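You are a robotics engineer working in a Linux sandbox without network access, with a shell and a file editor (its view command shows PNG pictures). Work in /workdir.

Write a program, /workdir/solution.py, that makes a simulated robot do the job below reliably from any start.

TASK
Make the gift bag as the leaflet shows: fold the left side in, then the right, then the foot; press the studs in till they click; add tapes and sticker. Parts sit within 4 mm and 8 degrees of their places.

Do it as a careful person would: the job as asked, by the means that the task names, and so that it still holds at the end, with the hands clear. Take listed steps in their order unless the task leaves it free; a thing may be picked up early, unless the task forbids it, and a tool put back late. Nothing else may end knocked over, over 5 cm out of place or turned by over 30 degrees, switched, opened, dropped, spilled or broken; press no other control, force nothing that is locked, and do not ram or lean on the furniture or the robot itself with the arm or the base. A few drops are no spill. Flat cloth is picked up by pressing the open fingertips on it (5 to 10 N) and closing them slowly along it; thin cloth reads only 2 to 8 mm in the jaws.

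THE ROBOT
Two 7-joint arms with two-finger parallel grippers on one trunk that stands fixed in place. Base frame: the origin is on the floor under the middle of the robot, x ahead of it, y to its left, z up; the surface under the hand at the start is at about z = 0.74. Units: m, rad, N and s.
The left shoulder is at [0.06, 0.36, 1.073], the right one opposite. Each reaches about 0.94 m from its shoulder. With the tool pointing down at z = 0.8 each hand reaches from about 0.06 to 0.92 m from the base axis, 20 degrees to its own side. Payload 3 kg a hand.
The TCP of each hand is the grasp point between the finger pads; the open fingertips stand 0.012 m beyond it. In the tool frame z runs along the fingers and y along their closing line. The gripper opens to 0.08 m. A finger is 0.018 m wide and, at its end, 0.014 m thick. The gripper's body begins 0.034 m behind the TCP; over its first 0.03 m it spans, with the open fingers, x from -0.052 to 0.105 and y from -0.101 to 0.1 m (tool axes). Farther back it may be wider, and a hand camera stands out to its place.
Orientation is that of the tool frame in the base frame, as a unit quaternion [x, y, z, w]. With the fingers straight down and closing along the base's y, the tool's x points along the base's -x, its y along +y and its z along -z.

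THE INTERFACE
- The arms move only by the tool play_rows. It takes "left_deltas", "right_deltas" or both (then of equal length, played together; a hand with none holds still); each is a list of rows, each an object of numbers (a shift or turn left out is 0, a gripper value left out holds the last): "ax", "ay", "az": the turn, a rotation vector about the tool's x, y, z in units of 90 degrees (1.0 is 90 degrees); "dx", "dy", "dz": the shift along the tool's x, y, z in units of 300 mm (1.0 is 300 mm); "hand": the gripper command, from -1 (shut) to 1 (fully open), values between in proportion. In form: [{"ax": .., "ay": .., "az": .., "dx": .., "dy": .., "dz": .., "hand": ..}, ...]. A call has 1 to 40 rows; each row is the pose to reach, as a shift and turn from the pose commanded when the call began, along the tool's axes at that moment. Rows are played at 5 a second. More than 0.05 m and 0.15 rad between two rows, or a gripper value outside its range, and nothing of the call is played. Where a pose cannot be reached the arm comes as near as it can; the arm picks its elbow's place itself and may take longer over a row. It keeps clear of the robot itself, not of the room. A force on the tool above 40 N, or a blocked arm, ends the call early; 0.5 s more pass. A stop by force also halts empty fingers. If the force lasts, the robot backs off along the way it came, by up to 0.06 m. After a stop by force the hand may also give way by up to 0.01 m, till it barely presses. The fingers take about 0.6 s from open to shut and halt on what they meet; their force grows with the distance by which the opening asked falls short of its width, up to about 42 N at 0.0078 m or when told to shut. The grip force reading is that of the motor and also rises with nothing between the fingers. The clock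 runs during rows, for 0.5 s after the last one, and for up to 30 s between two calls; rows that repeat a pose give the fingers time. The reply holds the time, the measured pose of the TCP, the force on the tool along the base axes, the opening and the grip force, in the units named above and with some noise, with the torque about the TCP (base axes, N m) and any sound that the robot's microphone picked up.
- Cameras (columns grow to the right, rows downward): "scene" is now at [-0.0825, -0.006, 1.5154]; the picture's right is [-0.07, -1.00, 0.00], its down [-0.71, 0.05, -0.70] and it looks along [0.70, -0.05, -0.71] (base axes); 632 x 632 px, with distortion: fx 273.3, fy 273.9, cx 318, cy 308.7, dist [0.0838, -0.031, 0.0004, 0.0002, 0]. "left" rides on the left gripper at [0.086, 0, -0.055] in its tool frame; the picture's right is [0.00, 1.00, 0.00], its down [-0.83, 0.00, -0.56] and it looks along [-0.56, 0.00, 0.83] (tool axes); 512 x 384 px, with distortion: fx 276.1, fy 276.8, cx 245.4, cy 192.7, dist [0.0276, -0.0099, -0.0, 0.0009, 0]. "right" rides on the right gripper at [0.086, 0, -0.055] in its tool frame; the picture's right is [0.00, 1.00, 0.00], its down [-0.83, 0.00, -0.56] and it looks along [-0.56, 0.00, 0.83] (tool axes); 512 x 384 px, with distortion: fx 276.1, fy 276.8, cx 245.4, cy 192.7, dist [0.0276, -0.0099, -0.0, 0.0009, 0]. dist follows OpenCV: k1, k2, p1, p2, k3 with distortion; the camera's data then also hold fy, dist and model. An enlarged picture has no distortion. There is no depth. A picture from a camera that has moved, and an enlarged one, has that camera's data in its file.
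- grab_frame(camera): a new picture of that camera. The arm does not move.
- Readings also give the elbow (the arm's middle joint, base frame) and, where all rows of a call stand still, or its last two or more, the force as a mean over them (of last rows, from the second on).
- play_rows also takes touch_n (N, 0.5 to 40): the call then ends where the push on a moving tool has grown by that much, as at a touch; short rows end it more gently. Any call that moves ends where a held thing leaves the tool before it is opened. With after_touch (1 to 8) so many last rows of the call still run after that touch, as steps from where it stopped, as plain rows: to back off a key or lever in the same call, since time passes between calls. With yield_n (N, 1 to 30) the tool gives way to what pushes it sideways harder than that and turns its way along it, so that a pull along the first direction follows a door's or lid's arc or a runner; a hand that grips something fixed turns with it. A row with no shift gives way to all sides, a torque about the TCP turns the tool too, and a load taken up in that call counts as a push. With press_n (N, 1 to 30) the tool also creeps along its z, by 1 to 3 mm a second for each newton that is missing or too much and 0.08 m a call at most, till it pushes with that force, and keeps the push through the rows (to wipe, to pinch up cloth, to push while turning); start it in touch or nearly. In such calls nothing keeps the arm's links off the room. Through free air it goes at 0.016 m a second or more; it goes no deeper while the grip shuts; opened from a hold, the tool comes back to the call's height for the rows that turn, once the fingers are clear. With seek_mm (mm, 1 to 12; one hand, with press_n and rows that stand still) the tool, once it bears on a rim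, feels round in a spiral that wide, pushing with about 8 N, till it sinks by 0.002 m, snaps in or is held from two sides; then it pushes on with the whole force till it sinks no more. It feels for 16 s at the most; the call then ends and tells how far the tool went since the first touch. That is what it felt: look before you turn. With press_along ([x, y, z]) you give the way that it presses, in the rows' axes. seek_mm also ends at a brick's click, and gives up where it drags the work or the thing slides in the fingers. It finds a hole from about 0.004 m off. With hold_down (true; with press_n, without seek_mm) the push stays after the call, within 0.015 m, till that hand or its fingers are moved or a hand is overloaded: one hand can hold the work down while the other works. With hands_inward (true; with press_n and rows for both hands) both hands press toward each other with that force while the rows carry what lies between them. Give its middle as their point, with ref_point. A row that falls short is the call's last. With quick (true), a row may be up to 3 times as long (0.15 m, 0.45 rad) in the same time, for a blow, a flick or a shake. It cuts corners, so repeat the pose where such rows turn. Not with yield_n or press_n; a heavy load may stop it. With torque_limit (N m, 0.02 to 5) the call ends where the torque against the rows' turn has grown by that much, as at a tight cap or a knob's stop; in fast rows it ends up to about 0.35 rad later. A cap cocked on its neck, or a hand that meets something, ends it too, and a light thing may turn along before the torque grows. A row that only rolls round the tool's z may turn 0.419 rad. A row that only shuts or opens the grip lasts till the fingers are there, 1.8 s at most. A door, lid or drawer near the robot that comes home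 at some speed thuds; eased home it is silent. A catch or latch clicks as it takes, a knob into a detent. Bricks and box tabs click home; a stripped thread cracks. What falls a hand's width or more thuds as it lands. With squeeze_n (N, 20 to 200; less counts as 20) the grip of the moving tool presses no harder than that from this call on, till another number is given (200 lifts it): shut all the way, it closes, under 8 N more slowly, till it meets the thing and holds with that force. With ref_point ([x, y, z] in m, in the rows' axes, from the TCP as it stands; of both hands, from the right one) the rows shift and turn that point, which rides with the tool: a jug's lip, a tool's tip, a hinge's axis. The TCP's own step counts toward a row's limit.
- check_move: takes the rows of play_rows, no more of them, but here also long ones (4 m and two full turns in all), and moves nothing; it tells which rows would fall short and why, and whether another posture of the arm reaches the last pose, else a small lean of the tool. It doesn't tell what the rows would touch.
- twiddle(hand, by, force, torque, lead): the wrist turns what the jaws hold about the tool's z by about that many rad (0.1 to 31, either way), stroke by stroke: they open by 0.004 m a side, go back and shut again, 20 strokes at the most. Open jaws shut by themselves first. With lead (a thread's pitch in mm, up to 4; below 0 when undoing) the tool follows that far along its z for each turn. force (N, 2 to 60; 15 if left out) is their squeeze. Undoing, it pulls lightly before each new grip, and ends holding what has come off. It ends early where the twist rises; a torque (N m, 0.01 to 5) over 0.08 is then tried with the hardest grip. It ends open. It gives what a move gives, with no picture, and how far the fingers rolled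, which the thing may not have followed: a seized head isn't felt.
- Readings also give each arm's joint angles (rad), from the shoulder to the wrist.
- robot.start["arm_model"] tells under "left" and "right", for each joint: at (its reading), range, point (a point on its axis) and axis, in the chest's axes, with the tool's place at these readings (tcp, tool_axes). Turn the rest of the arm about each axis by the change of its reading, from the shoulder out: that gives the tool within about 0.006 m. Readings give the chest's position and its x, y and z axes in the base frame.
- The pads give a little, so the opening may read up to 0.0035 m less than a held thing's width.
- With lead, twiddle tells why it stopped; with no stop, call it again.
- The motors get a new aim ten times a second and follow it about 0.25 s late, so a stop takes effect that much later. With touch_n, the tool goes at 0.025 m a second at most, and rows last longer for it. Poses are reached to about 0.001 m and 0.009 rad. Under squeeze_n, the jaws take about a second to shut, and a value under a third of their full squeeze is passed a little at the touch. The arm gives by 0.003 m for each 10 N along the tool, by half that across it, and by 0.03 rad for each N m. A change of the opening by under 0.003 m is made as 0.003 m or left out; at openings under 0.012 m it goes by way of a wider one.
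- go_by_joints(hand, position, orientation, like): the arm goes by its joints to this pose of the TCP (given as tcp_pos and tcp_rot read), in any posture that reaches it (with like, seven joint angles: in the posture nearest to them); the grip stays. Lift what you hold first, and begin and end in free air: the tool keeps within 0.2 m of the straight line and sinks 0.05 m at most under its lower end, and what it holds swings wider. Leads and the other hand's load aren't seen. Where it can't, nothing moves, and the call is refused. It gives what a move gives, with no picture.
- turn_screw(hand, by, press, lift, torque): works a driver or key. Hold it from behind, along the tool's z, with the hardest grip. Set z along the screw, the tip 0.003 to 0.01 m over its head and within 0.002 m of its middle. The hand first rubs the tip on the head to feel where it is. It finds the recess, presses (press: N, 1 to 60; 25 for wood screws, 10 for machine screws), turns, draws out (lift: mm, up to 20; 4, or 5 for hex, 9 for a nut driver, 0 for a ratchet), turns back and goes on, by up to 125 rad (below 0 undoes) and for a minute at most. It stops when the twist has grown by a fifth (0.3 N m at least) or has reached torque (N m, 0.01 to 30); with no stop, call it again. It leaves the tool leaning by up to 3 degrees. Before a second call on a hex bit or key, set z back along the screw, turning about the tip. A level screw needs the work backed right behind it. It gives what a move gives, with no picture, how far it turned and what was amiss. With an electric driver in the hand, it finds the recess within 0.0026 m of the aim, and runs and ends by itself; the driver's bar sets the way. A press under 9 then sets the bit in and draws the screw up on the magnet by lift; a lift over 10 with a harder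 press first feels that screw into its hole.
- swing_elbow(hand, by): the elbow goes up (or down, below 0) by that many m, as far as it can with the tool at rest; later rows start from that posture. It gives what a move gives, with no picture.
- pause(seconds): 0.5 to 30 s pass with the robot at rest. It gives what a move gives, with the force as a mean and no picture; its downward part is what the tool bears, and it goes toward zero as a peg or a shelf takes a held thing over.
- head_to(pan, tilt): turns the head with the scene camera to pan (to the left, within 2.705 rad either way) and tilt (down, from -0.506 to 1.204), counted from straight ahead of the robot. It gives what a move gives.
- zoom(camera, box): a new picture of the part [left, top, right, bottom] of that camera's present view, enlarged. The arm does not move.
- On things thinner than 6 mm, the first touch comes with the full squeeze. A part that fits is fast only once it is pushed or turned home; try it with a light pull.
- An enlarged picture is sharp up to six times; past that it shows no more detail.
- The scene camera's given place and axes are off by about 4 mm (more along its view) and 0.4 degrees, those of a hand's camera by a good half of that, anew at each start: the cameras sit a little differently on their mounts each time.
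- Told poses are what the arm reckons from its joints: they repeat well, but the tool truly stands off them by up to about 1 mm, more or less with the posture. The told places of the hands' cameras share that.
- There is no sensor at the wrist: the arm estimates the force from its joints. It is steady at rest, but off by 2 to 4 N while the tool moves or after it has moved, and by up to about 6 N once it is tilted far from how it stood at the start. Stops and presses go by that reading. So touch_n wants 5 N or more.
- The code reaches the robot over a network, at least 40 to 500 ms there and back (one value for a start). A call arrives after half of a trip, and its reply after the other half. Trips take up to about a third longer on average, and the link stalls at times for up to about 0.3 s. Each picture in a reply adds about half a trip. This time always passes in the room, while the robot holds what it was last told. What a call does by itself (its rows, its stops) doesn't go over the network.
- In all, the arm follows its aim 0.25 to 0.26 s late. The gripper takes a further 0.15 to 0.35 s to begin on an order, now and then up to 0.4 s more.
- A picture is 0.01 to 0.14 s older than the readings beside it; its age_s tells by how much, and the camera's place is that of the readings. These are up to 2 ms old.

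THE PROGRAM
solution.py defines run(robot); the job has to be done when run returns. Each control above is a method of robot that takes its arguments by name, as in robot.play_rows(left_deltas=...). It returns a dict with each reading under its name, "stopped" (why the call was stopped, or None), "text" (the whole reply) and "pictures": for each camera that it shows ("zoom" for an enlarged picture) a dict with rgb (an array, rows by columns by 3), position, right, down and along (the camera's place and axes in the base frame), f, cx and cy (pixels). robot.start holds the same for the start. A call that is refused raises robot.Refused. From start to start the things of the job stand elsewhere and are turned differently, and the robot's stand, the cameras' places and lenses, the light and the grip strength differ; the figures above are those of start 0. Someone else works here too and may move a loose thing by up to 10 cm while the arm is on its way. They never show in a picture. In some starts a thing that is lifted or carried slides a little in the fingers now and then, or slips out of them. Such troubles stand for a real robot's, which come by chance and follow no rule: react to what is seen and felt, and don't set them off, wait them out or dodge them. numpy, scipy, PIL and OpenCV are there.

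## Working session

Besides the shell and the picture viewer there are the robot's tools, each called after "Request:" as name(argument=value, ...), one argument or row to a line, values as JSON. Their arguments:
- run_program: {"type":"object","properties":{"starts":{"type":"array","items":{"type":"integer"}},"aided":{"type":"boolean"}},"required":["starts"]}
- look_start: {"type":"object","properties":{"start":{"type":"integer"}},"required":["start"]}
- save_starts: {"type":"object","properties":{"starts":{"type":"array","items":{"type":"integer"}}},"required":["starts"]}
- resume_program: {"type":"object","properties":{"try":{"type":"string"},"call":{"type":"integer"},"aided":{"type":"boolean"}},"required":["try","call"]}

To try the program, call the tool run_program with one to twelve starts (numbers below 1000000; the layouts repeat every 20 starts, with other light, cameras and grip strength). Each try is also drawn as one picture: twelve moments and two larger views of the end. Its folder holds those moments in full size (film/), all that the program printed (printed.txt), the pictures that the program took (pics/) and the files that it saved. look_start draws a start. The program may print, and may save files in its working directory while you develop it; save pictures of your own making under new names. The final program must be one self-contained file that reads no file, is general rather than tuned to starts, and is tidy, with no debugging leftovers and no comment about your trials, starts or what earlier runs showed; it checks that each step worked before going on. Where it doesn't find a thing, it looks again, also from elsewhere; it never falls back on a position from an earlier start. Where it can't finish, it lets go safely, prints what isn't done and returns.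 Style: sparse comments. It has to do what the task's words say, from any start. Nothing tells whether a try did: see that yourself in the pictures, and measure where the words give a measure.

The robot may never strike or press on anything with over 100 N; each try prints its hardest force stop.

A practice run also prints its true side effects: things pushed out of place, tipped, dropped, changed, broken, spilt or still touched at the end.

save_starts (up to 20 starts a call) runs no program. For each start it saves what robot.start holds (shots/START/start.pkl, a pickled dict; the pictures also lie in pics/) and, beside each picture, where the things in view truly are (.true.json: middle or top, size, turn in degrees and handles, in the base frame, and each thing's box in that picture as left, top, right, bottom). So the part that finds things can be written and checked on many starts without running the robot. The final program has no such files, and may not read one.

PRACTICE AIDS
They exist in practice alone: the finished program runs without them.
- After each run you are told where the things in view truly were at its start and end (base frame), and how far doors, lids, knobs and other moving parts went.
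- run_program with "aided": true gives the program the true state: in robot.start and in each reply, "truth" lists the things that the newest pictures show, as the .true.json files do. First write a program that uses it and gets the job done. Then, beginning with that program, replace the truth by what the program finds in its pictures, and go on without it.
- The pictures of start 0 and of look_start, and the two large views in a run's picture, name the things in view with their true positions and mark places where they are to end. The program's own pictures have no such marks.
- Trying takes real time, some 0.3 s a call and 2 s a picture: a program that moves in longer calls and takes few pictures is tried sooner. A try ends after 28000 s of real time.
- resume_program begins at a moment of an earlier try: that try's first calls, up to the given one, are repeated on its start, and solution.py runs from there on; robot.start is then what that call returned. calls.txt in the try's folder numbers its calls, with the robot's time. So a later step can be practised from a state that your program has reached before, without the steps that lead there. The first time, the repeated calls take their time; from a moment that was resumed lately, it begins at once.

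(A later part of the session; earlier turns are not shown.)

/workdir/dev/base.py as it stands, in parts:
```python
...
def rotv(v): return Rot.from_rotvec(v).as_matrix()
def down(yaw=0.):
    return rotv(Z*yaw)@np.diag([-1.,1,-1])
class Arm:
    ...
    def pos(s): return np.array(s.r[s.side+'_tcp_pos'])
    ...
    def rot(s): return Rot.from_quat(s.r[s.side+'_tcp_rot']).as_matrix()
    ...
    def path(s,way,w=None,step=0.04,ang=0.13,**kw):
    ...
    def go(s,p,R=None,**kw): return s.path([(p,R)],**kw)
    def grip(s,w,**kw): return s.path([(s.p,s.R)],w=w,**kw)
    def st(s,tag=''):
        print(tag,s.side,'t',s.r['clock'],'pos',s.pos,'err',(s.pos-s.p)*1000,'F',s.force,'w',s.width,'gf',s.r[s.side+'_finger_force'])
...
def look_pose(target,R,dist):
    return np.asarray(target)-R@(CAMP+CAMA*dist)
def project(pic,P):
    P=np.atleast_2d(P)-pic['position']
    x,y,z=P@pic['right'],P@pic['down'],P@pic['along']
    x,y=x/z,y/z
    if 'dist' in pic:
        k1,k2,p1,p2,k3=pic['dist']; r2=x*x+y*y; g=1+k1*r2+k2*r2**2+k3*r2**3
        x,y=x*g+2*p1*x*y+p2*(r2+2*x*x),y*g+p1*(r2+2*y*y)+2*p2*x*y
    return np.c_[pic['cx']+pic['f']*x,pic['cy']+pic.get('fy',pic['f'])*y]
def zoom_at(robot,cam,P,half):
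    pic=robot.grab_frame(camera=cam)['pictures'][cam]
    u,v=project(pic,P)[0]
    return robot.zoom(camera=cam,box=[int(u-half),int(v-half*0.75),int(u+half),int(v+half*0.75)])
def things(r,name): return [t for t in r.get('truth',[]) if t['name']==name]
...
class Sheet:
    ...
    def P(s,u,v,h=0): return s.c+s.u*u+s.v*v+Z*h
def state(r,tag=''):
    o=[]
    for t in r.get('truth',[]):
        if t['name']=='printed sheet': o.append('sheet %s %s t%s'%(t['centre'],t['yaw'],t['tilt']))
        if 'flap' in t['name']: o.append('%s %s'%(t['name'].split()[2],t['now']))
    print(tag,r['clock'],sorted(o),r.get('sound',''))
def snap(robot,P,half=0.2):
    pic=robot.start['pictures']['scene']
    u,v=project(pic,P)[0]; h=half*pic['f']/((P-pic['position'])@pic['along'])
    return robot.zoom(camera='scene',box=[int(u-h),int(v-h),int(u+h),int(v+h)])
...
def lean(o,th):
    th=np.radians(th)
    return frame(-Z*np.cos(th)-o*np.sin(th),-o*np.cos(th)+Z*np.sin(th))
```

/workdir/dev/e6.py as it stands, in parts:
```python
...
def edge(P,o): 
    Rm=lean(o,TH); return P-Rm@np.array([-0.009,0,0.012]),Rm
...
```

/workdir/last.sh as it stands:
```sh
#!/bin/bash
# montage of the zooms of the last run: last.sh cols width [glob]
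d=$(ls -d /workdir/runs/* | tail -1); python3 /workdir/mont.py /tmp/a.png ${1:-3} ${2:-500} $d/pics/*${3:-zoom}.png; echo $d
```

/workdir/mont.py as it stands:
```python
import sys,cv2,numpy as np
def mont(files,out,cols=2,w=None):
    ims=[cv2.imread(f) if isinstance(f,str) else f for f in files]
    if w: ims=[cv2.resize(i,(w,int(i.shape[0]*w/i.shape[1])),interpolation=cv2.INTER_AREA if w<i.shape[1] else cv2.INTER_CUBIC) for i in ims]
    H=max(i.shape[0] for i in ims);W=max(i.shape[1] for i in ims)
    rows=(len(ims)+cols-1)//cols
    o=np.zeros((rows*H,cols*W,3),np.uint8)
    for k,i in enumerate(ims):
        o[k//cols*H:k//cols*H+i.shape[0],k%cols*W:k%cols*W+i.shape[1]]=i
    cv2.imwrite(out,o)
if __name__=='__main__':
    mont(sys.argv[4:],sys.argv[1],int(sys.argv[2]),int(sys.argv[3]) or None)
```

```bash
cd /workdir; d=$(./last.sh 3 500); grep -E "STOP|hold|crease|free|^ [0-9]|\(152|\(90" $d/printed.txt | cut -c1-150
```

```text
hold right t 6.2 pos [ 0.5839 -0.0161  0.7559] err [-0.1647 -0.3237  4.908 ] F [-4.  -3.  13.7] w 0.05 gf 0.1
(90, 0.055) 17.0 ['foot 32.0', 'left 91.6', 'right 19.7', 'sheet [0.563, 0.043, 0.74] -88.0 t0'] 
(152, 0.012) 20.6 ['foot 32.0', 'left 152.0', 'right 19.7', 'sheet [0.563, 0.043, 0.74] -88.0 t0'] 
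crease left t 22.8 pos [0.53   0.1136 0.7572] err [ 0.6519 -4.817   8.208 ] F [-4.7 -8.5 19.4] w 0.05 gf 0.0
 24.4 ['foot 32.0', 'left 180.3', 'right 19.7', 'sheet [0.563, 0.043, 0.74] -88.0 t0'] 
(90, 0.055) 36.0 ['foot 32.0', 'left 180.3', 'right 87.6', 'sheet [0.564, 0.048, 0.74] -88.0 t0'] 
(152, 0.012) 39.5 ['foot 32.0', 'left 180.3', 'right 144.6', 'sheet [0.564, 0.048, 0.74] -88.0 t0'] 
crease right t 41.7 pos [ 0.5844 -0.0272  0.7585] err [-0.258  5.566  8.508] F [-1.8  6.8 19.9] w 0.0502 gf 0.5
 43.2 ['foot 32.0', 'left 180.3', 'right 180.3', 'sheet [0.564, 0.047, 0.74] -88.0 t0'] 
free 49.1 ['foot 32.0', 'left 174.9', 'right 173.6', 'sheet [0.565, 0.042, 0.74] -88.0 t0'] 
hold right t 53.3 pos [0.5857 0.0338 0.7583] err [0.3803 0.6068 5.308 ] F [-4.6  0.8 11.8] w 0.0502 gf 0.8
 53.3 ['foot 32.0', 'left 180.1', 'right 180.3', 'sheet [0.565, 0.041, 0.74] -88.0 t0'] 
(90, 0.03) 68.6 ['foot 92.5', 'left 180.1', 'right 180.3', 'sheet [0.566, 0.041, 0.74] -88.0 t0'] 
(152, 0.01) 71.9 ['foot 151.4', 'left 180.1', 'right 180.3', 'sheet [0.566, 0.041, 0.74] -88.0 t0'] 
crease left t 73.9 pos [0.4631 0.0583 0.76  ] err [5.2437 0.0293 9.008 ] F [ 7.3  1.5 20.1] w 0.03 gf 0.2
 75.5 ['foot 180.3', 'left 180.1', 'right 180.3', 'sheet [0.566, 0.041, 0.74] -88.0 t0'] 
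free 80.7 ['foot 101.9', 'left 174.9', 'right 173.6', 'sheet [0.565, 0.04, 0.74] -88.0 t0'] 
 97.8 ['foot 101.9', 'left 172.0', 'right 169.9', 'sheet [0.565, 0.04, 0.74] -88.0 t0'] 
```

View /tmp/a.png

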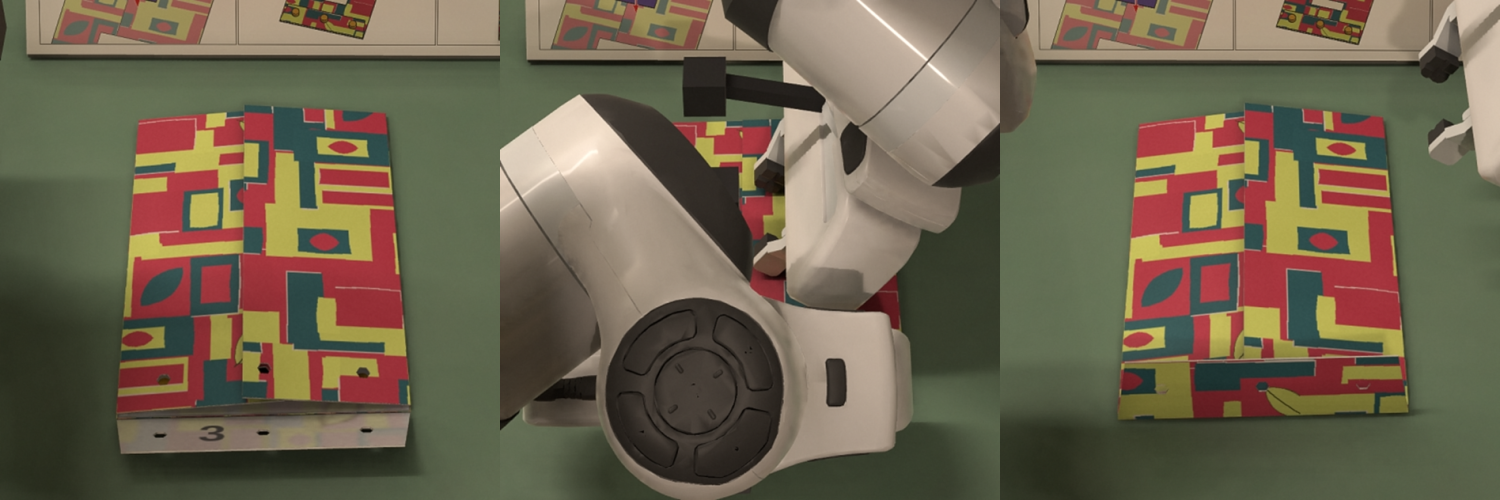

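```bash
cd /workdir; grep -E " (7[0-9]|80)\.[0-9] s" runs/010_start4/calls.txt; sed -i '/^def run/,$d' dev/e6.py; cat > dev/e7.py <<'E'
def run(robot):
    L,R=Arm(robot,'left'),Arm(robot,'right')
    S=Sheet(robot.start); o=-S.v
    def at(u,v,h): return edge(S.P(u,v,h),o)
    def probe(tag):
        u=(L.p-S.c)@S.u
        L.go(*at(u,-0.107,0.012),step=0.005)
        L.go(*at(u,-0.125,0.022),step=0.005); state(L.r,tag)
        L.go(*at(u,-0.107,0.014),step=0.005)
    L.go(L.p+Z*0.002)
    for dv,deep,t in [(0.003,0.006,4),(0.003,0.011,1),(0.008,0.011,4)]:
        L.go(*at(0,-0.11+dv,0.008),step=0.005)
        L.go(*at(0,-0.11+dv,-deep),step=0.002); L.st(); robot.pause(seconds=t)
        probe((dv,deep,t))
    L.go(*at(-0.05,-0.106,0.008),step=0.005)
    L.go(*at(-0.05,-0.106,0.000),step=0.002); L.st()
    L.go(*at(0.03,-0.106,0.000),step=0.004); L.st()
    probe('wipe')
E
cat dev/base.py dev/e6.py dev/e7.py > solution.py
```

```text
50 70.4 s play_rows
51 71.1 s play_rows
52 71.9 s play_rows
53 73.9 s play_rows
54 75.5 s pause
55 75.5 s zoom
56 76.7 s play_rows
57 78.1 s play_rows
58 79.3 s play_rows
59 80.7 s play_rows
```

Request:
resume_program(
  try="010_start4",
  call=54,
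  aided=true,
)

```text
start 4: the program ran to its end; ended at 123 s after 25 calls; force stops 3, the hardest at 45 N; side effects: none; picture: runs/011_start4/film.png
truly, at the start (base frame, m): printed sheet middle [0.562, 0.043, 0.74], turned -88.0 degrees; white tape strip middle [0.464, -0.299, 0.785], turned -120.0 degrees; white tape strip middle [0.516, -0.329, 0.785], turned -120.0 degrees; purple sticker middle [0.573, -0.36, 0.786], turned -120.0 degrees; gold press stud middle [0.484, 0.315, 0.747], turned 121.0 degrees; gold press stud middle [0.643, 0.352, 0.747], turned 152.0 degrees; gold press stud middle [0.661, 0.234, 0.747], turned -44.0 degrees; printed sheet right flap middle [0.569, -0.081, 0.756], turned to 19.7 degrees (shut 180.0, open 0.0); leaflet middle [0.826, -0.002, 0.873], turned -90.0 degrees; printed sheet left flap middle [0.559, 0.166, 0.756], turned to 19.7 degrees (shut 180.0, open 0.0); stud holder middle [0.568, 0.29, 0.748], turned -90.0 degrees; tape strip holder middle [0.51, -0.349, 0.762], turned -120.0 degrees; printed sheet foot flap middle [0.435, 0.037, 0.751], turned to 32.0 degrees (shut 180.0, open 0.0)
truly, at the end (base frame, m): printed sheet middle [0.567, -0.044, 0.74], turned -84.0 degrees; white tape strip middle [0.464, -0.299, 0.785], turned -120.0 degrees; white tape strip middle [0.516, -0.329, 0.785], turned -120.0 degrees; purple sticker middle [0.573, -0.36, 0.786], turned -120.0 degrees; gold press stud middle [0.484, 0.315, 0.747], turned 121.0 degrees; gold press stud middle [0.643, 0.352, 0.747], turned 152.0 degrees; gold press stud middle [0.661, 0.234, 0.747], turned -44.0 degrees; printed sheet left flap middle [0.565, -0.01, 0.742], turned to 179.3 degrees (shut 180.0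, open 0.0); printed sheet foot flap middle [0.476, -0.052, 0.749], turned to 165.8 degrees (shut 180.0, open 0.0); printed sheet right flap middle [0.572, -0.077, 0.744], turned to 179.4 degrees (shut 180.0, open 0.0); leaflet middle [0.826, -0.002, 0.873], turned -90.0 degrees; stud holder middle [0.568, 0.29, 0.748], turned -90.0 degrees; tape strip holder middle [0.51, -0.349, 0.762], turned -120.0 degrees
truly, parts that move: printed sheet right flap turns from 180 (shut) to 0 (open) degrees: 19.7 at the start, 19.7 to 180.3 on the way, 179.4 at the end; printed sheet left flap turns from 180 (shut) to 0 (open) degrees: 19.7 at the start, 19.7 to 180.3 on the way, 179.3 at the end; printed sheet foot flap turns from 180 (shut) to 0 (open) degrees: 32 at the start, 32 to 180.3 on the way, 165.8 at the end
STOP left stopped in row 7 (left hand): the force on the tool passed its limit at 45 N (the readings are from after the stop); the commanded pose is now the measured one
 left t 79.8 pos [0.4605 0.041  0.7601] err [0. 0. 0.] F [1.3 1.9 1.1] w 0.03 gf 0.1
(0.003, 0.006, 4) 86.9 ['foot 165.6', 'left 180.1', 'right 180.3', 'sheet [0.564, 0.037, 0.74] -85.0 t0'] 
STOP left stopped in row 10 (left hand): the force on the tool passed its limit at 43 N (the readings are from after the stop); the commanded pose is now the measured one
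 left t 92.1 pos [0.4591 0.036  0.7603] err [0. 0. 0.] F [1.7 0.1 1.3] w 0.03 gf 0.0
(0.003, 0.011, 1) 96.2 ['foot 166.8', 'left 180.0', 'right 180.3', 'sheet [0.564, 0.036, 0.74] -85.0 t0'] 
STOP left stopped in row 10 (left hand): the force on the tool passed its limit at 41 N (the readings are from after the stop); the commanded pose is now the measured one
 left t 101.3 pos [0.4661 0.0369 0.7603] err [0. 0. 0.] F [ 0.1 -0.4  3.1] w 0.03 gf 0.1
(0.008, 0.011, 4) 108.6 ['foot 166.8', 'left 180.0', 'right 180.2', 'sheet [0.565, 0.035, 0.74] -85.0 t0'] 
 left t 114.3 pos [0.4594 0.0873 0.76  ] err [0.5912 0.0127 4.008 ] F [-1.8  3.7 13.8] w 0.03 gf 0.1
 left t 118.9 pos [0.4626 0.0087 0.76  ] err [0.9993 1.364  4.008 ] F [-0.8  6.4 12. ] w 0.0297 gf 0.0
wipe 121.6 ['foot 165.8', 'left 179.3', 'right 179.4', 'sheet [0.567, -0.044, 0.74] -84.0 t0']
```

```bash
cd /workdir; cat > dev/e7.py <<'E'
def run(robot):
    L,R=Arm(robot,'left'),Arm(robot,'right')
    S=Sheet(robot.start); o=-S.v
    def at(u,v,h): return edge(S.P(u,v,h),o)
    def ang(r): return things(r,'printed sheet foot flap')[0]['now']
    for dv,deep,t in TESTS:
        L.path([at(-0.02,-0.11+dv,0.011),at(-0.02,-0.11+dv,0.006)],step=0.004)
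        L.go(*at(-0.02,-0.11+dv,0.004-deep),step=0.002); r=robot.pause(seconds=t); F=r['left_contact_force']
        S2=Sheet(r); e=(L.pos+L.rot@np.array([-0.009,0,0.012])-S2.P(-0.02,-0.11))@S.v
        L.path([at(-0.02,-0.11+dv,0.012),at(-0.02,-0.125,0.02)],step=0.004)
        print(dv,deep,t,'F',F,'off %.1f'%(e*1000),ang(L.r))
TESTS=[(0.003,0.001,1),(0.003,0.002,1),(0.012,0.007,1),(0.009,0.007,1),(0.003,0.003,1),(0.007,0.007,1),(0.003,0.004,1),(0.005,0.007,1),(0.003,0.005,1),(0.003,0.007,1),(0.001,0.007,1),(0.003,0.009,1),(0.003,0.009,5)]
E
cat dev/base.py dev/e6.py dev/e7.py > solution.py
```

```text
(no output)
```

Request:
resume_program(
  try="010_start4",
  call=52,
  aided=true,
)

```text
start 4: the program ran to its end; ended at 175 s after 52 calls; force stops 0; side effects: sheet bag right is still touched; picture: runs/012_start4/film.png
truly, at the start (base frame, m): printed sheet middle [0.562, 0.043, 0.74], turned -88.0 degrees; white tape strip middle [0.464, -0.299, 0.785], turned -120.0 degrees; white tape strip middle [0.516, -0.329, 0.785], turned -120.0 degrees; purple sticker middle [0.573, -0.36, 0.786], turned -120.0 degrees; gold press stud middle [0.484, 0.315, 0.747], turned 121.0 degrees; gold press stud middle [0.643, 0.352, 0.747], turned 152.0 degrees; gold press stud middle [0.661, 0.234, 0.747], turned -44.0 degrees; printed sheet right flap middle [0.569, -0.081, 0.756], turned to 19.7 degrees (shut 180.0, open 0.0); leaflet middle [0.826, -0.002, 0.873], turned -90.0 degrees; printed sheet left flap middle [0.559, 0.166, 0.756], turned to 19.7 degrees (shut 180.0, open 0.0); stud holder middle [0.568, 0.29, 0.748], turned -90.0 degrees; tape strip holder middle [0.51, -0.349, 0.762], turned -120.0 degrees; printed sheet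 foot flap middle [0.435, 0.037, 0.751], turned to 32.0 degrees (shut 180.0, open 0.0)
truly, at the end (base frame, m): printed sheet middle [0.567, 0.04, 0.74], turned -87.0 degrees; white tape strip middle [0.464, -0.299, 0.785], turned -120.0 degrees; white tape strip middle [0.516, -0.329, 0.785], turned -120.0 degrees; purple sticker middle [0.573, -0.36, 0.786], turned -120.0 degrees; gold press stud middle [0.484, 0.315, 0.747], turned 121.0 degrees; gold press stud middle [0.643, 0.352, 0.747], turned 152.0 degrees; gold press stud middle [0.661, 0.234, 0.747], turned -44.0 degrees; printed sheet right flap middle [0.57, 0.006, 0.743], turned to 180.3 degrees (shut 180.0, open 0.0); printed sheet foot flap middle [0.476, 0.035, 0.749], turned to 166.9 degrees (shut 180.0, open 0.0); printed sheet left flap middle [0.567, 0.074, 0.742], turned to 180.1 degrees (shut 180.0, open 0.0); leaflet middle [0.826, -0.002, 0.873], turned -90.0 degrees; stud holder middle [0.568, 0.29, 0.748], turned -90.0 degrees; tape strip holder middle [0.51, -0.349, 0.762], turned -120.0 degrees
truly, parts that move: printed sheet right flap turns from 180 (shut) to 0 (open) degrees: 19.7 at the start, 19.7 to 180.3 on the way, 180.3 at the end; printed sheet left flap turns from 180 (shut) to 0 (open) degrees: 19.7 at the start, 19.7 to 180.3 on the way, 180.1 at the end; printed sheet foot flap turns from 180 (shut) to 0 (open) degrees: 32 at the start, 32 to 180.3 on the way, 166.9 at the end
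0.003 0.001 1 F [3.7, 0.1, 4.6] off 6.1 98.3
0.003 0.002 1 F [2.5, 1.2, 5.2] off 6.4 104.9
0.012 0.007 1 F [0.3, 3.4, 18.9] off 14.4 107.6
0.009 0.007 1 F [-0.2, 4.8, 17.8] off 11.3 108.5
0.003 0.003 1 F [0.5, 1.1, 9.6] off 5.9 108.7
0.007 0.007 1 F [-0.7, 4.2, 22.3] off 8.9 108.9
0.003 0.004 1 F [2.5, 2.3, 11.4] off 6.1 108.9
0.005 0.007 1 F [1.5, 3.9, 17.9] off 7.4 166.6
0.003 0.005 1 F [-0.6, 3.0, 15.6] off 4.9 166.9
0.003 0.007 1 F [-0.5, 4.9, 21.2] off 4.5 166.9
0.001 0.007 1 F [0.5, 3.4, 20.6] off 2.5 166.9
0.003 0.009 1 F [-0.9, 5.0, 23.4] off 4.5 166.9
0.003 0.009 5 F [-2.5, 5.4, 26.5] off 4.4 166.9
```

```bash
cd /workdir
cat > dev/e8.py <<'E'
def run(robot):
    L,R=Arm(robot,'left'),Arm(robot,'right')
    s=np.array(things(robot.start,'gold press stud')[0]['centre'])
    R.go([0.45,-0.3,1.05])
    L.go(look_pose(s,down(),0.16),down(),w=0.03); zoom_at(robot,'left',s,45)
    Rr=rotv([0,-0.75,0])@down()
    L.go(s+[-0.06,0,0.045],Rr); L.st(); zoom_at(robot,'left',s,45)
    L.go(s+Z*0.06,down()); L.go(s+Z*0.009,step=0.01); zoom_at(robot,'left',s,60)
    L.grip(0,squeeze_n=30); L.st()
    L.go(s+Z*0.1); zoom_at(robot,'left',L.pos+L.rot[:,2]*0.009,60)
    print(things(L.r,'gold press stud')[0])
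    Rr=rotv([0,-1.2,0])@down()
    L.go([0.5,0.1,1.0],rotv([-1.3,0,0])@down()); L.st()
    snap(robot,L.pos,0.04)
    R.go(look_pose(L.pos,down(1.57),0.24),down(1.57)); R.st()
    zoom_at(robot,'right',L.pos,42)
    R.go([0.45,-0.3,1.05],down());L.go([0.45,0.3,1.05],down())
    snap(robot,np.array([0.76,-0.14,0.79]),0.055)
    snap(robot,np.array([0.826,0,0.87]),0.25)
E
cat dev/base.py dev/e8.py > solution.py
```

```text
(no output)
```

Request:
run_program(
  starts=[4],
  aided=true,
)

```text
start 4: the program ran to its end; ended at 27 s after 24 calls; force stops 0; side effects: press stud is still touched; picture: runs/013_start4/film.png
truly, at the start (base frame, m): printed sheet middle [0.562, 0.043, 0.74], turned -88.0 degrees; white tape strip middle [0.464, -0.299, 0.785], turned -120.0 degrees; white tape strip middle [0.516, -0.329, 0.785], turned -120.0 degrees; purple sticker middle [0.573, -0.36, 0.786], turned -120.0 degrees; gold press stud middle [0.484, 0.315, 0.747], turned 121.0 degrees; gold press stud middle [0.643, 0.352, 0.747], turned 152.0 degrees; gold press stud middle [0.661, 0.234, 0.747], turned -44.0 degrees; printed sheet right flap middle [0.569, -0.081, 0.756], turned to 19.7 degrees (shut 180.0, open 0.0); leaflet middle [0.826, -0.002, 0.873], turned -90.0 degrees; printed sheet left flap middle [0.559, 0.166, 0.756], turned to 19.7 degrees (shut 180.0, open 0.0); stud holder middle [0.568, 0.29, 0.748], turned -90.0 degrees; tape strip holder middle [0.51, -0.349, 0.762], turned -120.0 degrees; printed sheet foot flap middle [0.435, 0.037, 0.751], turned to 32.0 degrees (shut 180.0, open 0.0)
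truly, at the end (base frame, m): printed sheet middle [0.562, 0.043, 0.74], turned -88.0 degrees; white tape strip middle [0.464, -0.299, 0.785], turned -120.0 degrees; white tape strip middle [0.516, -0.329, 0.785], turned -120.0 degrees; purple sticker middle [0.573, -0.36, 0.786], turned -120.0 degrees; gold press stud middle [0.45, 0.3, 1.041], turned 120.0 degrees; gold press stud middle [0.661, 0.234, 0.747], turned -44.0 degrees; tape strip holder middle [0.51, -0.349, 0.762], turned -120.0 degrees; stud holder middle [0.568, 0.29, 0.748], turned -90.0 degrees; printed sheet left flap middle [0.559, 0.166, 0.756], turned to 19.7 degrees (shut 180.0, open 0.0); printed sheet right flap middle [0.569, -0.081, 0.756], turned to 19.7 degrees (shut 180.0, open 0.0); printed sheet foot flap middle [0.435, 0.037, 0.751], turned to 32.0 degrees (shut 180.0, open 0.0)
truly, parts that move: printed sheet right flap turns from 180 (shut) to 0 (open) degrees: 19.7 at the start, 19.7 to 19.7 on the way, 19.7 at the end; printed sheet left flap turns from 180 (shut) to 0 (open) degrees: 19.7 at the start, 19.7 to 19.7 on the way, 19.7 at the end; printed sheet foot flap turns from 180 (shut) to 0 (open) degrees: 32 at the start, 32 to 32 on the way, 32 at the end
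 left t 8.3 pos [0.424  0.3145 0.7923] err [ 0.  -0.5  0.3] F [ 0.6  0.7 -1.4] w 0.0297 gf 0.1
 left t 13.7 pos [0.4842 0.3154 0.7563] err [0.2 0.4 0.3] F [0.1 0.5 0.4] w 0.0127 gf 30.8
{'name': 'gold press stud', 'centre': [0.484, 0.315, 0.838], 'size': [0.014, 0.014, 0.014], 'yaw': 121.0, 'tilt': 0, 'foot_top_z': [0.831, 0.845]}
 left t 17.6 pos [0.4999 0.1002 1.001 ] err [-0.1  0.2  1. ] F [ 0.2  1.7 -1.1] w 0.0127 gf 30.9
 right t 20.9 pos [0.4992 0.0518 1.1442] err [-0.6611  0.4953 -0.3025] F [-1.7 -1.7  1.4] w 0.0799 gf 0.0
```

```bash
cd /workdir; d=$(./last.sh 4 400)
```

```text
(no output)
```

View /tmp/a.png

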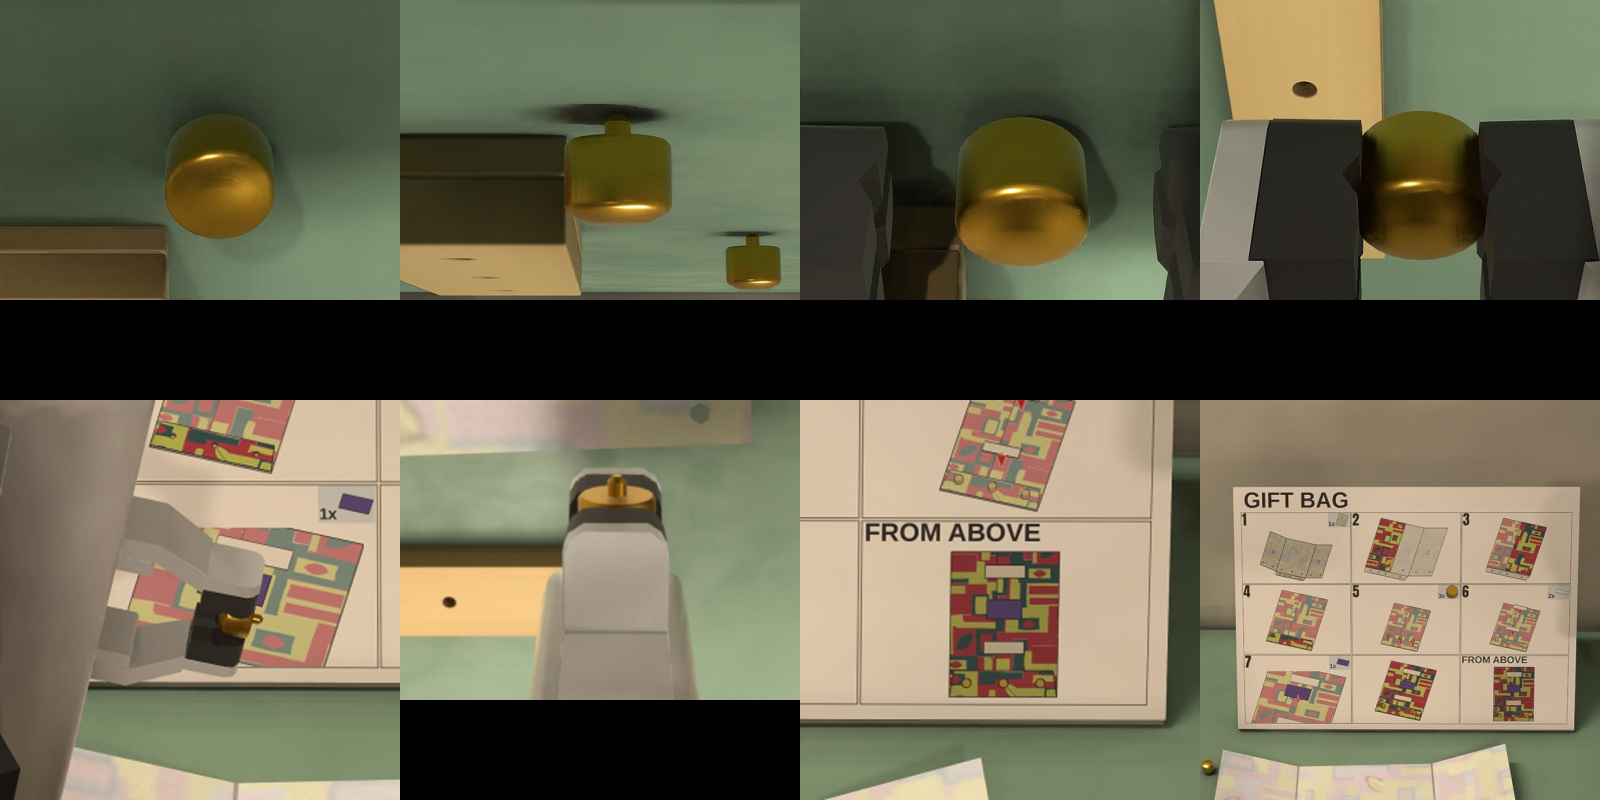

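```bash
cd /workdir
cat > dev/io.py <<'E'
import json,cv2,numpy as np
def load(path):
    j=json.load(open(path[:-4]+'.json'))
    p={k:(np.array(v) if isinstance(v,list) else v) for k,v in j.items()}
    p['rgb']=cv2.imread(path)[:,:,::-1].copy(); return p
E
mv dev/io.py picio.py; python3 - <<'E'
import numpy as np,cv2
from picio import load
from scipy.optimize import least_squares
exec(open('dev/base.py').read())
A,B=load('runs/003_start1/pics/006_zoom.png'),load('runs/003_start1/pics/007_zoom.png')
def ray(p,uv): return p['along']+p['right']*(uv[0]-p['cx'])/p['f']+p['down']*(uv[1]-p['cy'])/p['f']
C=[(A,(440,168),(-.08,.11)),(A,(419,458),(-.08,-.11)),(B,(121,179),(.08,.11)),(B,(131,478),(.08,-.11))]
def T(x): return rotv(Z*x[3]),x[:3]
def res(x):
    R,c=T(x); return np.concatenate([project(p,c+R@np.array([*q,0]))[0]-uv for p,uv,q in C])
s=least_squares(res,[.478,-.086,.741,-1.6]); print(s.x,s.fun); R,c=T(s.x)
def bp(p,uv,P0,n):
    o=R.T@(p['position']-c); d=R.T@ray(p,uv); return o+d*((P0-o)@n)/(d@n)
a=np.radians(19.7);b=np.radians(32)
for p,uv in [(A,(464,431)),(A,(559,437)),(B,(84,444))]: print('dot',bp(p,uv,np.zeros(3),Z)*1000)
for uv in [(302,127),(264,417),(287,394),(379,418)]:
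    q=bp(A,uv,np.array([-.08,0,0]),np.array([np.sin(a),0,np.cos(a)])); print('L',np.hypot(q[0]+.08,q[2])*1000,q[1]*1000)
for uv in [(273,152),(302,457),(174,442),(276,429)]:
    q=bp(B,uv,np.array([.08,0,0.001]),np.array([-np.sin(a),0,np.cos(a)])); print('R',np.hypot(q[0]-.08,q[2])*1000,q[1]*1000)
for p,uv in [(A,(425,494)),(A,(461,480)),(A,(560,486)),(B,(128,515))]:
    q=bp(p,uv,np.array([0,-.11,0.002]),np.array([0,np.sin(b),np.cos(b)])); print('F',np.hypot(q[1]+.11,q[2]-.002)*1000,q[0]*1000)
E
ls runs/013_start4/pics | grep zoom.png | tail -2; python3 -c "
import cv2
im=cv2.imread('/workdir/runs/013_start4/pics/'+sorted(f for f in __import__('os').listdir('/workdir/runs/013_start4/pics') if f.endswith('zoom.png'))[-2])
cv2.imwrite('/tmp/a.png',cv2.resize(im[220:490,215:430],None,fx=4,fy=4,interpolation=cv2.INTER_CUBIC))"
```

```text
[ 0.4778 -0.0834  0.7438 -1.6092] [ 0.6735 -0.4237  0.4677  0.3956 -0.6045 -0.6442 -0.5021  0.5546]
dot [-55.4867 -89.6615   0.    ]
dot [ -0.7779 -89.8655   0.    ]
dot [ 54.5002 -89.0607   0.    ]
L 93.05834710976362 108.62178928136545
L 92.52944430613296 -108.55680259693446
L 81.21638940114902 -89.74429290175468
L 26.085224312759244 -89.98647910880887
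R 92.27459782797094 108.38032404702125
R 91.805761019102 -109.66445472611069
R 24.82991584437354 -90.16839950587163
R 79.73867424236252 -89.8875786985095
F 45.833607370802994 -74.96968176837272
F 26.392616762413862 -55.78113868024044
F 26.32737418308994 -1.0101042799094684
F 46.306422937305804 72.9455337960555
027_zoom.png
028_zoom.png
```

View /tmp/a.png

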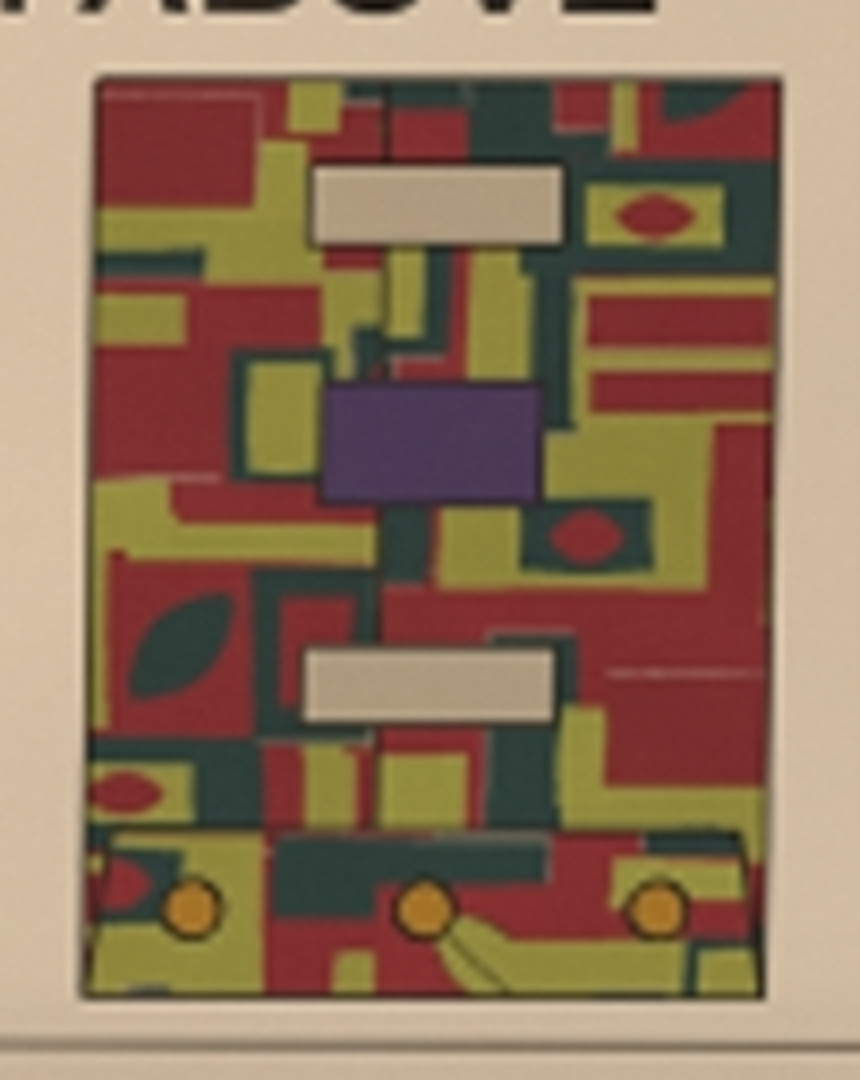

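```bash
cd /workdir
cat > dev/e6.py <<'E'
TH=35
def edge(P,o): 
    Rm=lean(o,TH); return P-Rm@np.array([-0.009,0,0.012]),Rm
def hold(A,P,o,w=0.05):
    p,Rm=edge(P,o)
    A.go(p+Z*0.1+o*0.06,Rm,w=w); A.go(p+Z*0.015)
    A.go(p-Z*0.005,step=0.004); A.st('hold')
def away(A,o):
    A.go(A.p+Z*0.02,step=0.01); A.go(A.p+Z*0.08+o*0.1)
def fold(robot,A,H,o,steps,w=0.05,deep=0.008,ins=0.0):
    Rm=lean(o,TH)
    def pose(a,rho):
        c=H+rho*(o*np.cos(np.radians(a))+Z*np.sin(np.radians(a)))
        return c-Rm@np.array([0.009 if a<150 else -0.009,0,0.012]),Rm
    p,Rm=pose(*steps[0])
    A.path([(p+Z*0.1+o*0.03,Rm),(p,Rm)],w=w)
    A.path([pose(*st) for st in steps[1:]]+[edge(H-o*ins+Z*0.004,o)],step=0.008)
    A.go(edge(H-o*ins-Z*deep,o)[0],step=0.002); A.st('crease'); state(robot.pause(seconds=1))
def foldall(robot,L,R):
    S=Sheet(robot.start)
    steps=[(8,.105),(10,.082),(25,.078),(45,.075),(70,.065),(90,.055),(110,.045),(130,.035),(145,.03),(152,.012)]
    hold(R,S.P(0.06,0.02),S.u)
    fold(robot,L,S.P(-0.08,-0.03,0.001),-S.u,steps)
    L.go(L.p+Z*0.003)
    away(R,S.u); S=Sheet(R.r)
    fold(robot,R,S.P(0.08,0.02,0.002),S.u,steps)
    away(L,-S.u); away(R,S.u); state(R.r,'free')
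    S=Sheet(R.r)
    hold(R,S.P(0.01,0.02,0.002),S.u)
    L.path([(S.P(-0.15,-0.15,0.2),down(-0.5)),(S.P(-0.15,-0.15,0.2),down(-2.0))])
    steps=[(13,.055),(20,.036),(40,.034),(70,.032),(90,.03),(110,.028),(130,.025),(145,.024),(152,.01)]
    fold(robot,L,S.P(-0.02,-0.11,0.003),-S.v,steps,w=0.03)
    away(L,-S.v); away(R,S.u); state(R.r,'free')
    L.path([(S.P(-0.2,-0.1,0.2),down(-2.0)),(S.P(-0.2,-0.1,0.2),down(0))])
    R.go([0.45,-0.3,1.0],down(),w=0.08)
E
cat > dev/e9.py <<'E'
def run(robot):
    L,R=Arm(robot,'left'),Arm(robot,'right')
    studs=[np.array(t['centre']) for t in things(robot.start,'gold press stud')]
    foldall(robot,L,R)
    S=Sheet(L.r)
    L.go(S.P(0,-0.04,0.13),down(),w=0.08); robot.grab_frame(camera='left'); state(robot.pause(seconds=10))
    for s,u in zip(studs,(0,-0.055,0.055)):
        L.go(s+Z*0.06,down(),w=0.03); L.go(s+Z*0.0105,step=0.01); L.grip(0,squeeze_n=200); L.st()
        L.go(s+Z*0.07); S=Sheet(L.r); H=S.P(u,-0.09)
        L.go(H+Z*0.04); zoom_at(robot,'left',H+Z*0.012,100)
        for h in (0.026,0.022,0.019,0.017,0.015,0.013,0.011,0.009):
            L.go(H+Z*h,step=0.002); print(h,'z %.4f'%L.pos[2],L.force,L.r['stopped'],[k+':'+str(v) for k,v in L.r.items() if 'sound' in k or 'hear' in k])
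            if 'click' in L.r['text']: print(L.r['text'][-200:]); break
        zoom_at(robot,'left',H+Z*0.012,100)
        L.go(L.pos,w=0.03); L.go(L.p+Z*0.06); state(L.r); zoom_at(robot,'left',H+Z*0.005,100)
    print([(t['centre'],t['tilt']) for t in things(L.r,'gold press stud')])
E
cat dev/base.py dev/e6.py dev/e9.py > solution.py
```

```text
(no output)
```

Request:
run_program(
  starts=[4],
  aided=true,
)

```text
start 4: the program ran to its end; ended at 148 s after 98 calls; force stops 0; side effects: press stud on the floor; picture: runs/014_start4/film.png
truly, at the start (base frame, m): printed sheet middle [0.562, 0.043, 0.74], turned -88.0 degrees; white tape strip middle [0.464, -0.299, 0.785], turned -120.0 degrees; white tape strip middle [0.516, -0.329, 0.785], turned -120.0 degrees; purple sticker middle [0.573, -0.36, 0.786], turned -120.0 degrees; gold press stud middle [0.484, 0.315, 0.747], turned 121.0 degrees; gold press stud middle [0.643, 0.352, 0.747], turned 152.0 degrees; gold press stud middle [0.661, 0.234, 0.747], turned -44.0 degrees; printed sheet right flap middle [0.569, -0.081, 0.756], turned to 19.7 degrees (shut 180.0, open 0.0); leaflet middle [0.826, -0.002, 0.873], turned -90.0 degrees; printed sheet left flap middle [0.559, 0.166, 0.756], turned to 19.7 degrees (shut 180.0, open 0.0); stud holder middle [0.568, 0.29, 0.748], turned -90.0 degrees; tape strip holder middle [0.51, -0.349, 0.762], turned -120.0 degrees; printed sheet foot flap middle [0.435, 0.037, 0.751], turned to 32.0 degrees (shut 180.0, open 0.0)
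truly, at the end (base frame, m): printed sheet middle [0.524, 0.064, 0.74], turned -77.0 degrees; white tape strip middle [0.464, -0.299, 0.785], turned -120.0 degrees; white tape strip middle [0.516, -0.329, 0.785], turned -120.0 degrees; purple sticker middle [0.573, -0.36, 0.786], turned -120.0 degrees; gold press stud middle [0.452, 0.125, 0.749], turned 164.0 degrees; gold press stud middle [0.47, 0.008, 0.748], turned -45.0 degrees; printed sheet foot flap middle [0.429, 0.042, 0.758], turned to 135.5 degrees (shut 180.0, open 0.0); printed sheet right flap middle [0.552, -0.053, 0.764], turned to 30.6 degrees (shut 180.0, open 0.0); printed sheet left flap middle [0.518, 0.097, 0.744], turned to 177.2 degrees (shut 180.0, open 0.0); tape strip holder middle [0.51, -0.349, 0.762], turned -120.0 degrees; stud holder middle [0.568, 0.29, 0.748], turned -90.0 degrees; leaflet middle [0.826, -0.002, 0.873], turned -90.0 degrees
truly, parts that move: printed sheet right flap turns from 180 (shut) to 0 (open) degrees: 19.7 at the start, 19.7 to 61.2 on the way, 30.6 at the end; printed sheet left flap turns from 180 (shut) to 0 (open) degrees: 19.7 at the start, 19.7 to 180.3 on the way, 177.2 at the end; printed sheet foot flap turns from 180 (shut) to 0 (open) degrees: 32 at the start, 32 to 180.3 on the way, 135.5 at the end
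f 0.1
crease left t 18.4 pos [0.5293 0.1212 0.7576] err [ 0.0566 -0.2151  8.608 ] F [-5.1  0.7 22.1] w 0.0497 gf 0.1
 19.9 ['foot 32.0', 'left 145.9', 'right 19.7', 'sheet [0.563, 0.043, 0.74] -88.0 t0'] 
crease right t 33.0 pos [ 0.5872 -0.039   0.7552] err [ 0.4373 -3.2359  5.208 ] F [-3.9 -7.8 13.5] w 0.0502 gf 0.9
 34.5 ['foot 32.0', 'left 180.3', 'right 61.2', 'sheet [0.565, 0.048, 0.75] -87.0 t7'] 
free 39.7 ['foot 32.0', 'left 173.6', 'right 30.9', 'sheet [0.564, 0.12, 0.74] -88.0 t0'] 
hold right t 44.2 pos [0.5846 0.1111 0.7569] err [ 0.2803 -0.0932  3.908 ] F [-3.6 -2.9  8.2] w 0.0502 gf 0.3
crease left t 60.0 pos [0.4544 0.1362 0.7599] err [0.5418 0.034  8.908 ] F [-1.1  3.2 21.9] w 0.03 gf 0.0
 61.6 ['foot 145.9', 'left 180.3', 'right 30.9', 'sheet [0.566, 0.12, 0.74] -88.0 t0'] 
free 66.7 ['foot 133.7', 'left 177.0', 'right 30.9', 'sheet [0.565, 0.12, 0.74] -88.0 t0'] 
 88.1 ['foot 133.7', 'left 177.0', 'right 30.9', 'sheet [0.565, 0.12, 0.74] -88.0 t0'] 
 left t 92.7 pos [0.4843 0.3155 0.7575] err [0.3 0.5 0. ] F [ 0.5  0.9 -0.6] w 0.0127 gf 34.2
0.026 z 0.7673 [ 0.9  0.1 -0.1] None []
0.022 z 0.7631 [ 1.   0.  -0.4] None []
0.019 z 0.7626 [-0.3  1.   4.4] None []
0.017 z 0.7626 [-1.7  2.  10.1] None []
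0.015 z 0.7626 [-0.7  2.7 13.9] None []
0.013 z 0.7625 [-2.2  3.5 19.4] None []
0.011 z 0.7625 [-3.3  2.4 23.8] None []
0.009 z 0.7618 [-4.3  3.4 27.6] None []
 107.5 ['foot 135.8', 'left 177.2', 'right 30.7', 'sheet [0.565, 0.103, 0.74] -83.0 t0'] 
 left t 112.7 pos [0.6429 0.3523 0.758 ] err [-0.1  0.3  0.5] F [ 1.3  1.3 -0.1] w 0.0124 gf 34.1
0.026 z 0.7674 [-0.5  1.5  0.9] None []
0.022 z 0.7637 [-0.4  1.1  0.4] None []
0.019 z 0.7606 [0.  1.3 0.3] None []
0.017 z 0.7603 [-1.9  1.9  4.6] None []
0.015 z 0.7603 [-3.2  2.6 10. ] None []
0.013 z 0.7602 [-4.5  3.4 15.1] None []
0.011 z 0.7600 [-4.2  4.3 19.4] None []
0.009 z 0.7601 [-5.4  2.9 24.1] None []
 127.6 ['foot 136.2', 'left 177.2', 'right 30.6', 'sheet [0.544, 0.083, 0.74] -77.0 t0'] 
 left t 132.3 pos [0.6614 0.2339 0.7581] err [ 0.4 -0.1  0.6] F [1.  2.1 0.2] w 0.0124 gf 34.0
0.026 z 0.7677 [ 0.3 -0.3 -0.1] None []
0.022 z 0.7633 [ 0.4 -1.1 -0.6] None []
0.019 z 0.7606 [ 0.1 -0.7 -0.2] None []
0.017 z 0.7589 [ 0.  -0.5  1.6] None []
0.015 z 0.7589 [-0.4 -0.1  4.7] None []
0.013 z 0.7589 [-1.4  0.8  9.1] None []
0.011 z 0.7589 [-0.5 -0.1 12.7] None []
0.009 z 0.7589 [-1.3  0.6 17. ] None []
 147.5 ['foot 135.5', 'left 177.2', 'right 30.6', 'sheet [0.524, 0.064, 0.74] -77.0 t0'] 
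[]
```

```bash
cd /workdir; d=$(./last.sh 3 400); head -c 2600 $d/printed.txt | cut -c1-130
```

```text
hold right t 6.2 pos [ 0.5839 -0.0161  0.7559] err [-0.1647 -0.3237  4.908 ] F [-4.  -3.  13.7] w 0.05 gf 0.1
crease left t 18.4 pos [0.5293 0.1212 0.7576] err [ 0.0566 -0.2151  8.608 ] F [-5.1  0.7 22.1] w 0.0497 gf 0.1
 19.9 ['foot 32.0', 'left 145.9', 'right 19.7', 'sheet [0.563, 0.043, 0.74] -88.0 t0'] 
crease right t 33.0 pos [ 0.5872 -0.039   0.7552] err [ 0.4373 -3.2359  5.208 ] F [-3.9 -7.8 13.5] w 0.0502 gf 0.9
 34.5 ['foot 32.0', 'left 180.3', 'right 61.2', 'sheet [0.565, 0.048, 0.75] -87.0 t7'] 
free 39.7 ['foot 32.0', 'left 173.6', 'right 30.9', 'sheet [0.564, 0.12, 0.74] -88.0 t0'] 
hold right t 44.2 pos [0.5846 0.1111 0.7569] err [ 0.2803 -0.0932  3.908 ] F [-3.6 -2.9  8.2] w 0.0502 gf 0.3
crease left t 60.0 pos [0.4544 0.1362 0.7599] err [0.5418 0.034  8.908 ] F [-1.1  3.2 21.9] w 0.03 gf 0.0
 61.6 ['foot 145.9', 'left 180.3', 'right 30.9', 'sheet [0.566, 0.12, 0.74] -88.0 t0'] 
free 66.7 ['foot 133.7', 'left 177.0', 'right 30.9', 'sheet [0.565, 0.12, 0.74] -88.0 t0'] 
 88.1 ['foot 133.7', 'left 177.0', 'right 30.9', 'sheet [0.565, 0.12, 0.74] -88.0 t0'] 
 left t 92.7 pos [0.4843 0.3155 0.7575] err [0.3 0.5 0. ] F [ 0.5  0.9 -0.6] w 0.0127 gf 34.2
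0.026 z 0.7673 [ 0.9  0.1 -0.1] None []
0.022 z 0.7631 [ 1.   0.  -0.4] None []
0.019 z 0.7626 [-0.3  1.   4.4] None []
0.017 z 0.7626 [-1.7  2.  10.1] None []
0.015 z 0.7626 [-0.7  2.7 13.9] None []
0.013 z 0.7625 [-2.2  3.5 19.4] None []
0.011 z 0.7625 [-3.3  2.4 23.8] None []
0.009 z 0.7618 [-4.3  3.4 27.6] None []
 107.5 ['foot 135.8', 'left 177.2', 'right 30.7', 'sheet [0.565, 0.103, 0.74] -83.0 t0'] 
 left t 112.7 pos [0.6429 0.3523 0.758 ] err [-0.1  0.3  0.5] F [ 1.3  1.3 -0.1] w 0.0124 gf 34.1
0.026 z 0.7674 [-0.5  1.5  0.9] None []
0.022 z 0.7637 [-0.4  1.1  0.4] None []
0.019 z 0.7606 [0.  1.3 0.3] None []
0.017 z 0.7603 [-1.9  1.9  4.6] None []
0.015 z 0.7603 [-3.2  2.6 10. ] None []
0.013 z 0.7602 [-4.5  3.4 15.1] None []
0.011 z 0.7600 [-4.2  4.3 19.4] None []
0.009 z 0.7601 [-5.4  2.9 24.1] None []
 127.6 ['foot 136.2', 'left 177.2', 'right 30.6', 'sheet [0.544, 0.083, 0.74] -77.0 t0'] 
 left t 132.3 pos [0.6614 0.2339 0.7581] err [ 0.4 -0.1  0.6] F [1.  2.1 0.2] w 0.0124 gf 34.0
0.026 z 0.7677 [ 0.3 -0.3 -0.1] None []
0.022 z 0.7633 [ 0.4 -1.1 -0.6] None []
0.019 z 0.7606 [ 0.1 -0.7 -0.2] None []
0.017 z 0.7589 [ 0.  -0.5  1.6] None []
0.015 z 0.7589 [-0.4 -0.1  4.7] None []
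0.013 z 0.7589 [-1.4  0.8  9.1] None []
0.011 z 0.7589 [-0.5 -0.1 12.7] None []
0.009 z 0.7589 [-1.3  0.6 17. ] None []
 147.5 ['foot 135.5', 'left 177.2', 'right 30.6', 'sheet [0.524, 0.064, 0.74] -77.0 t0'] 
```

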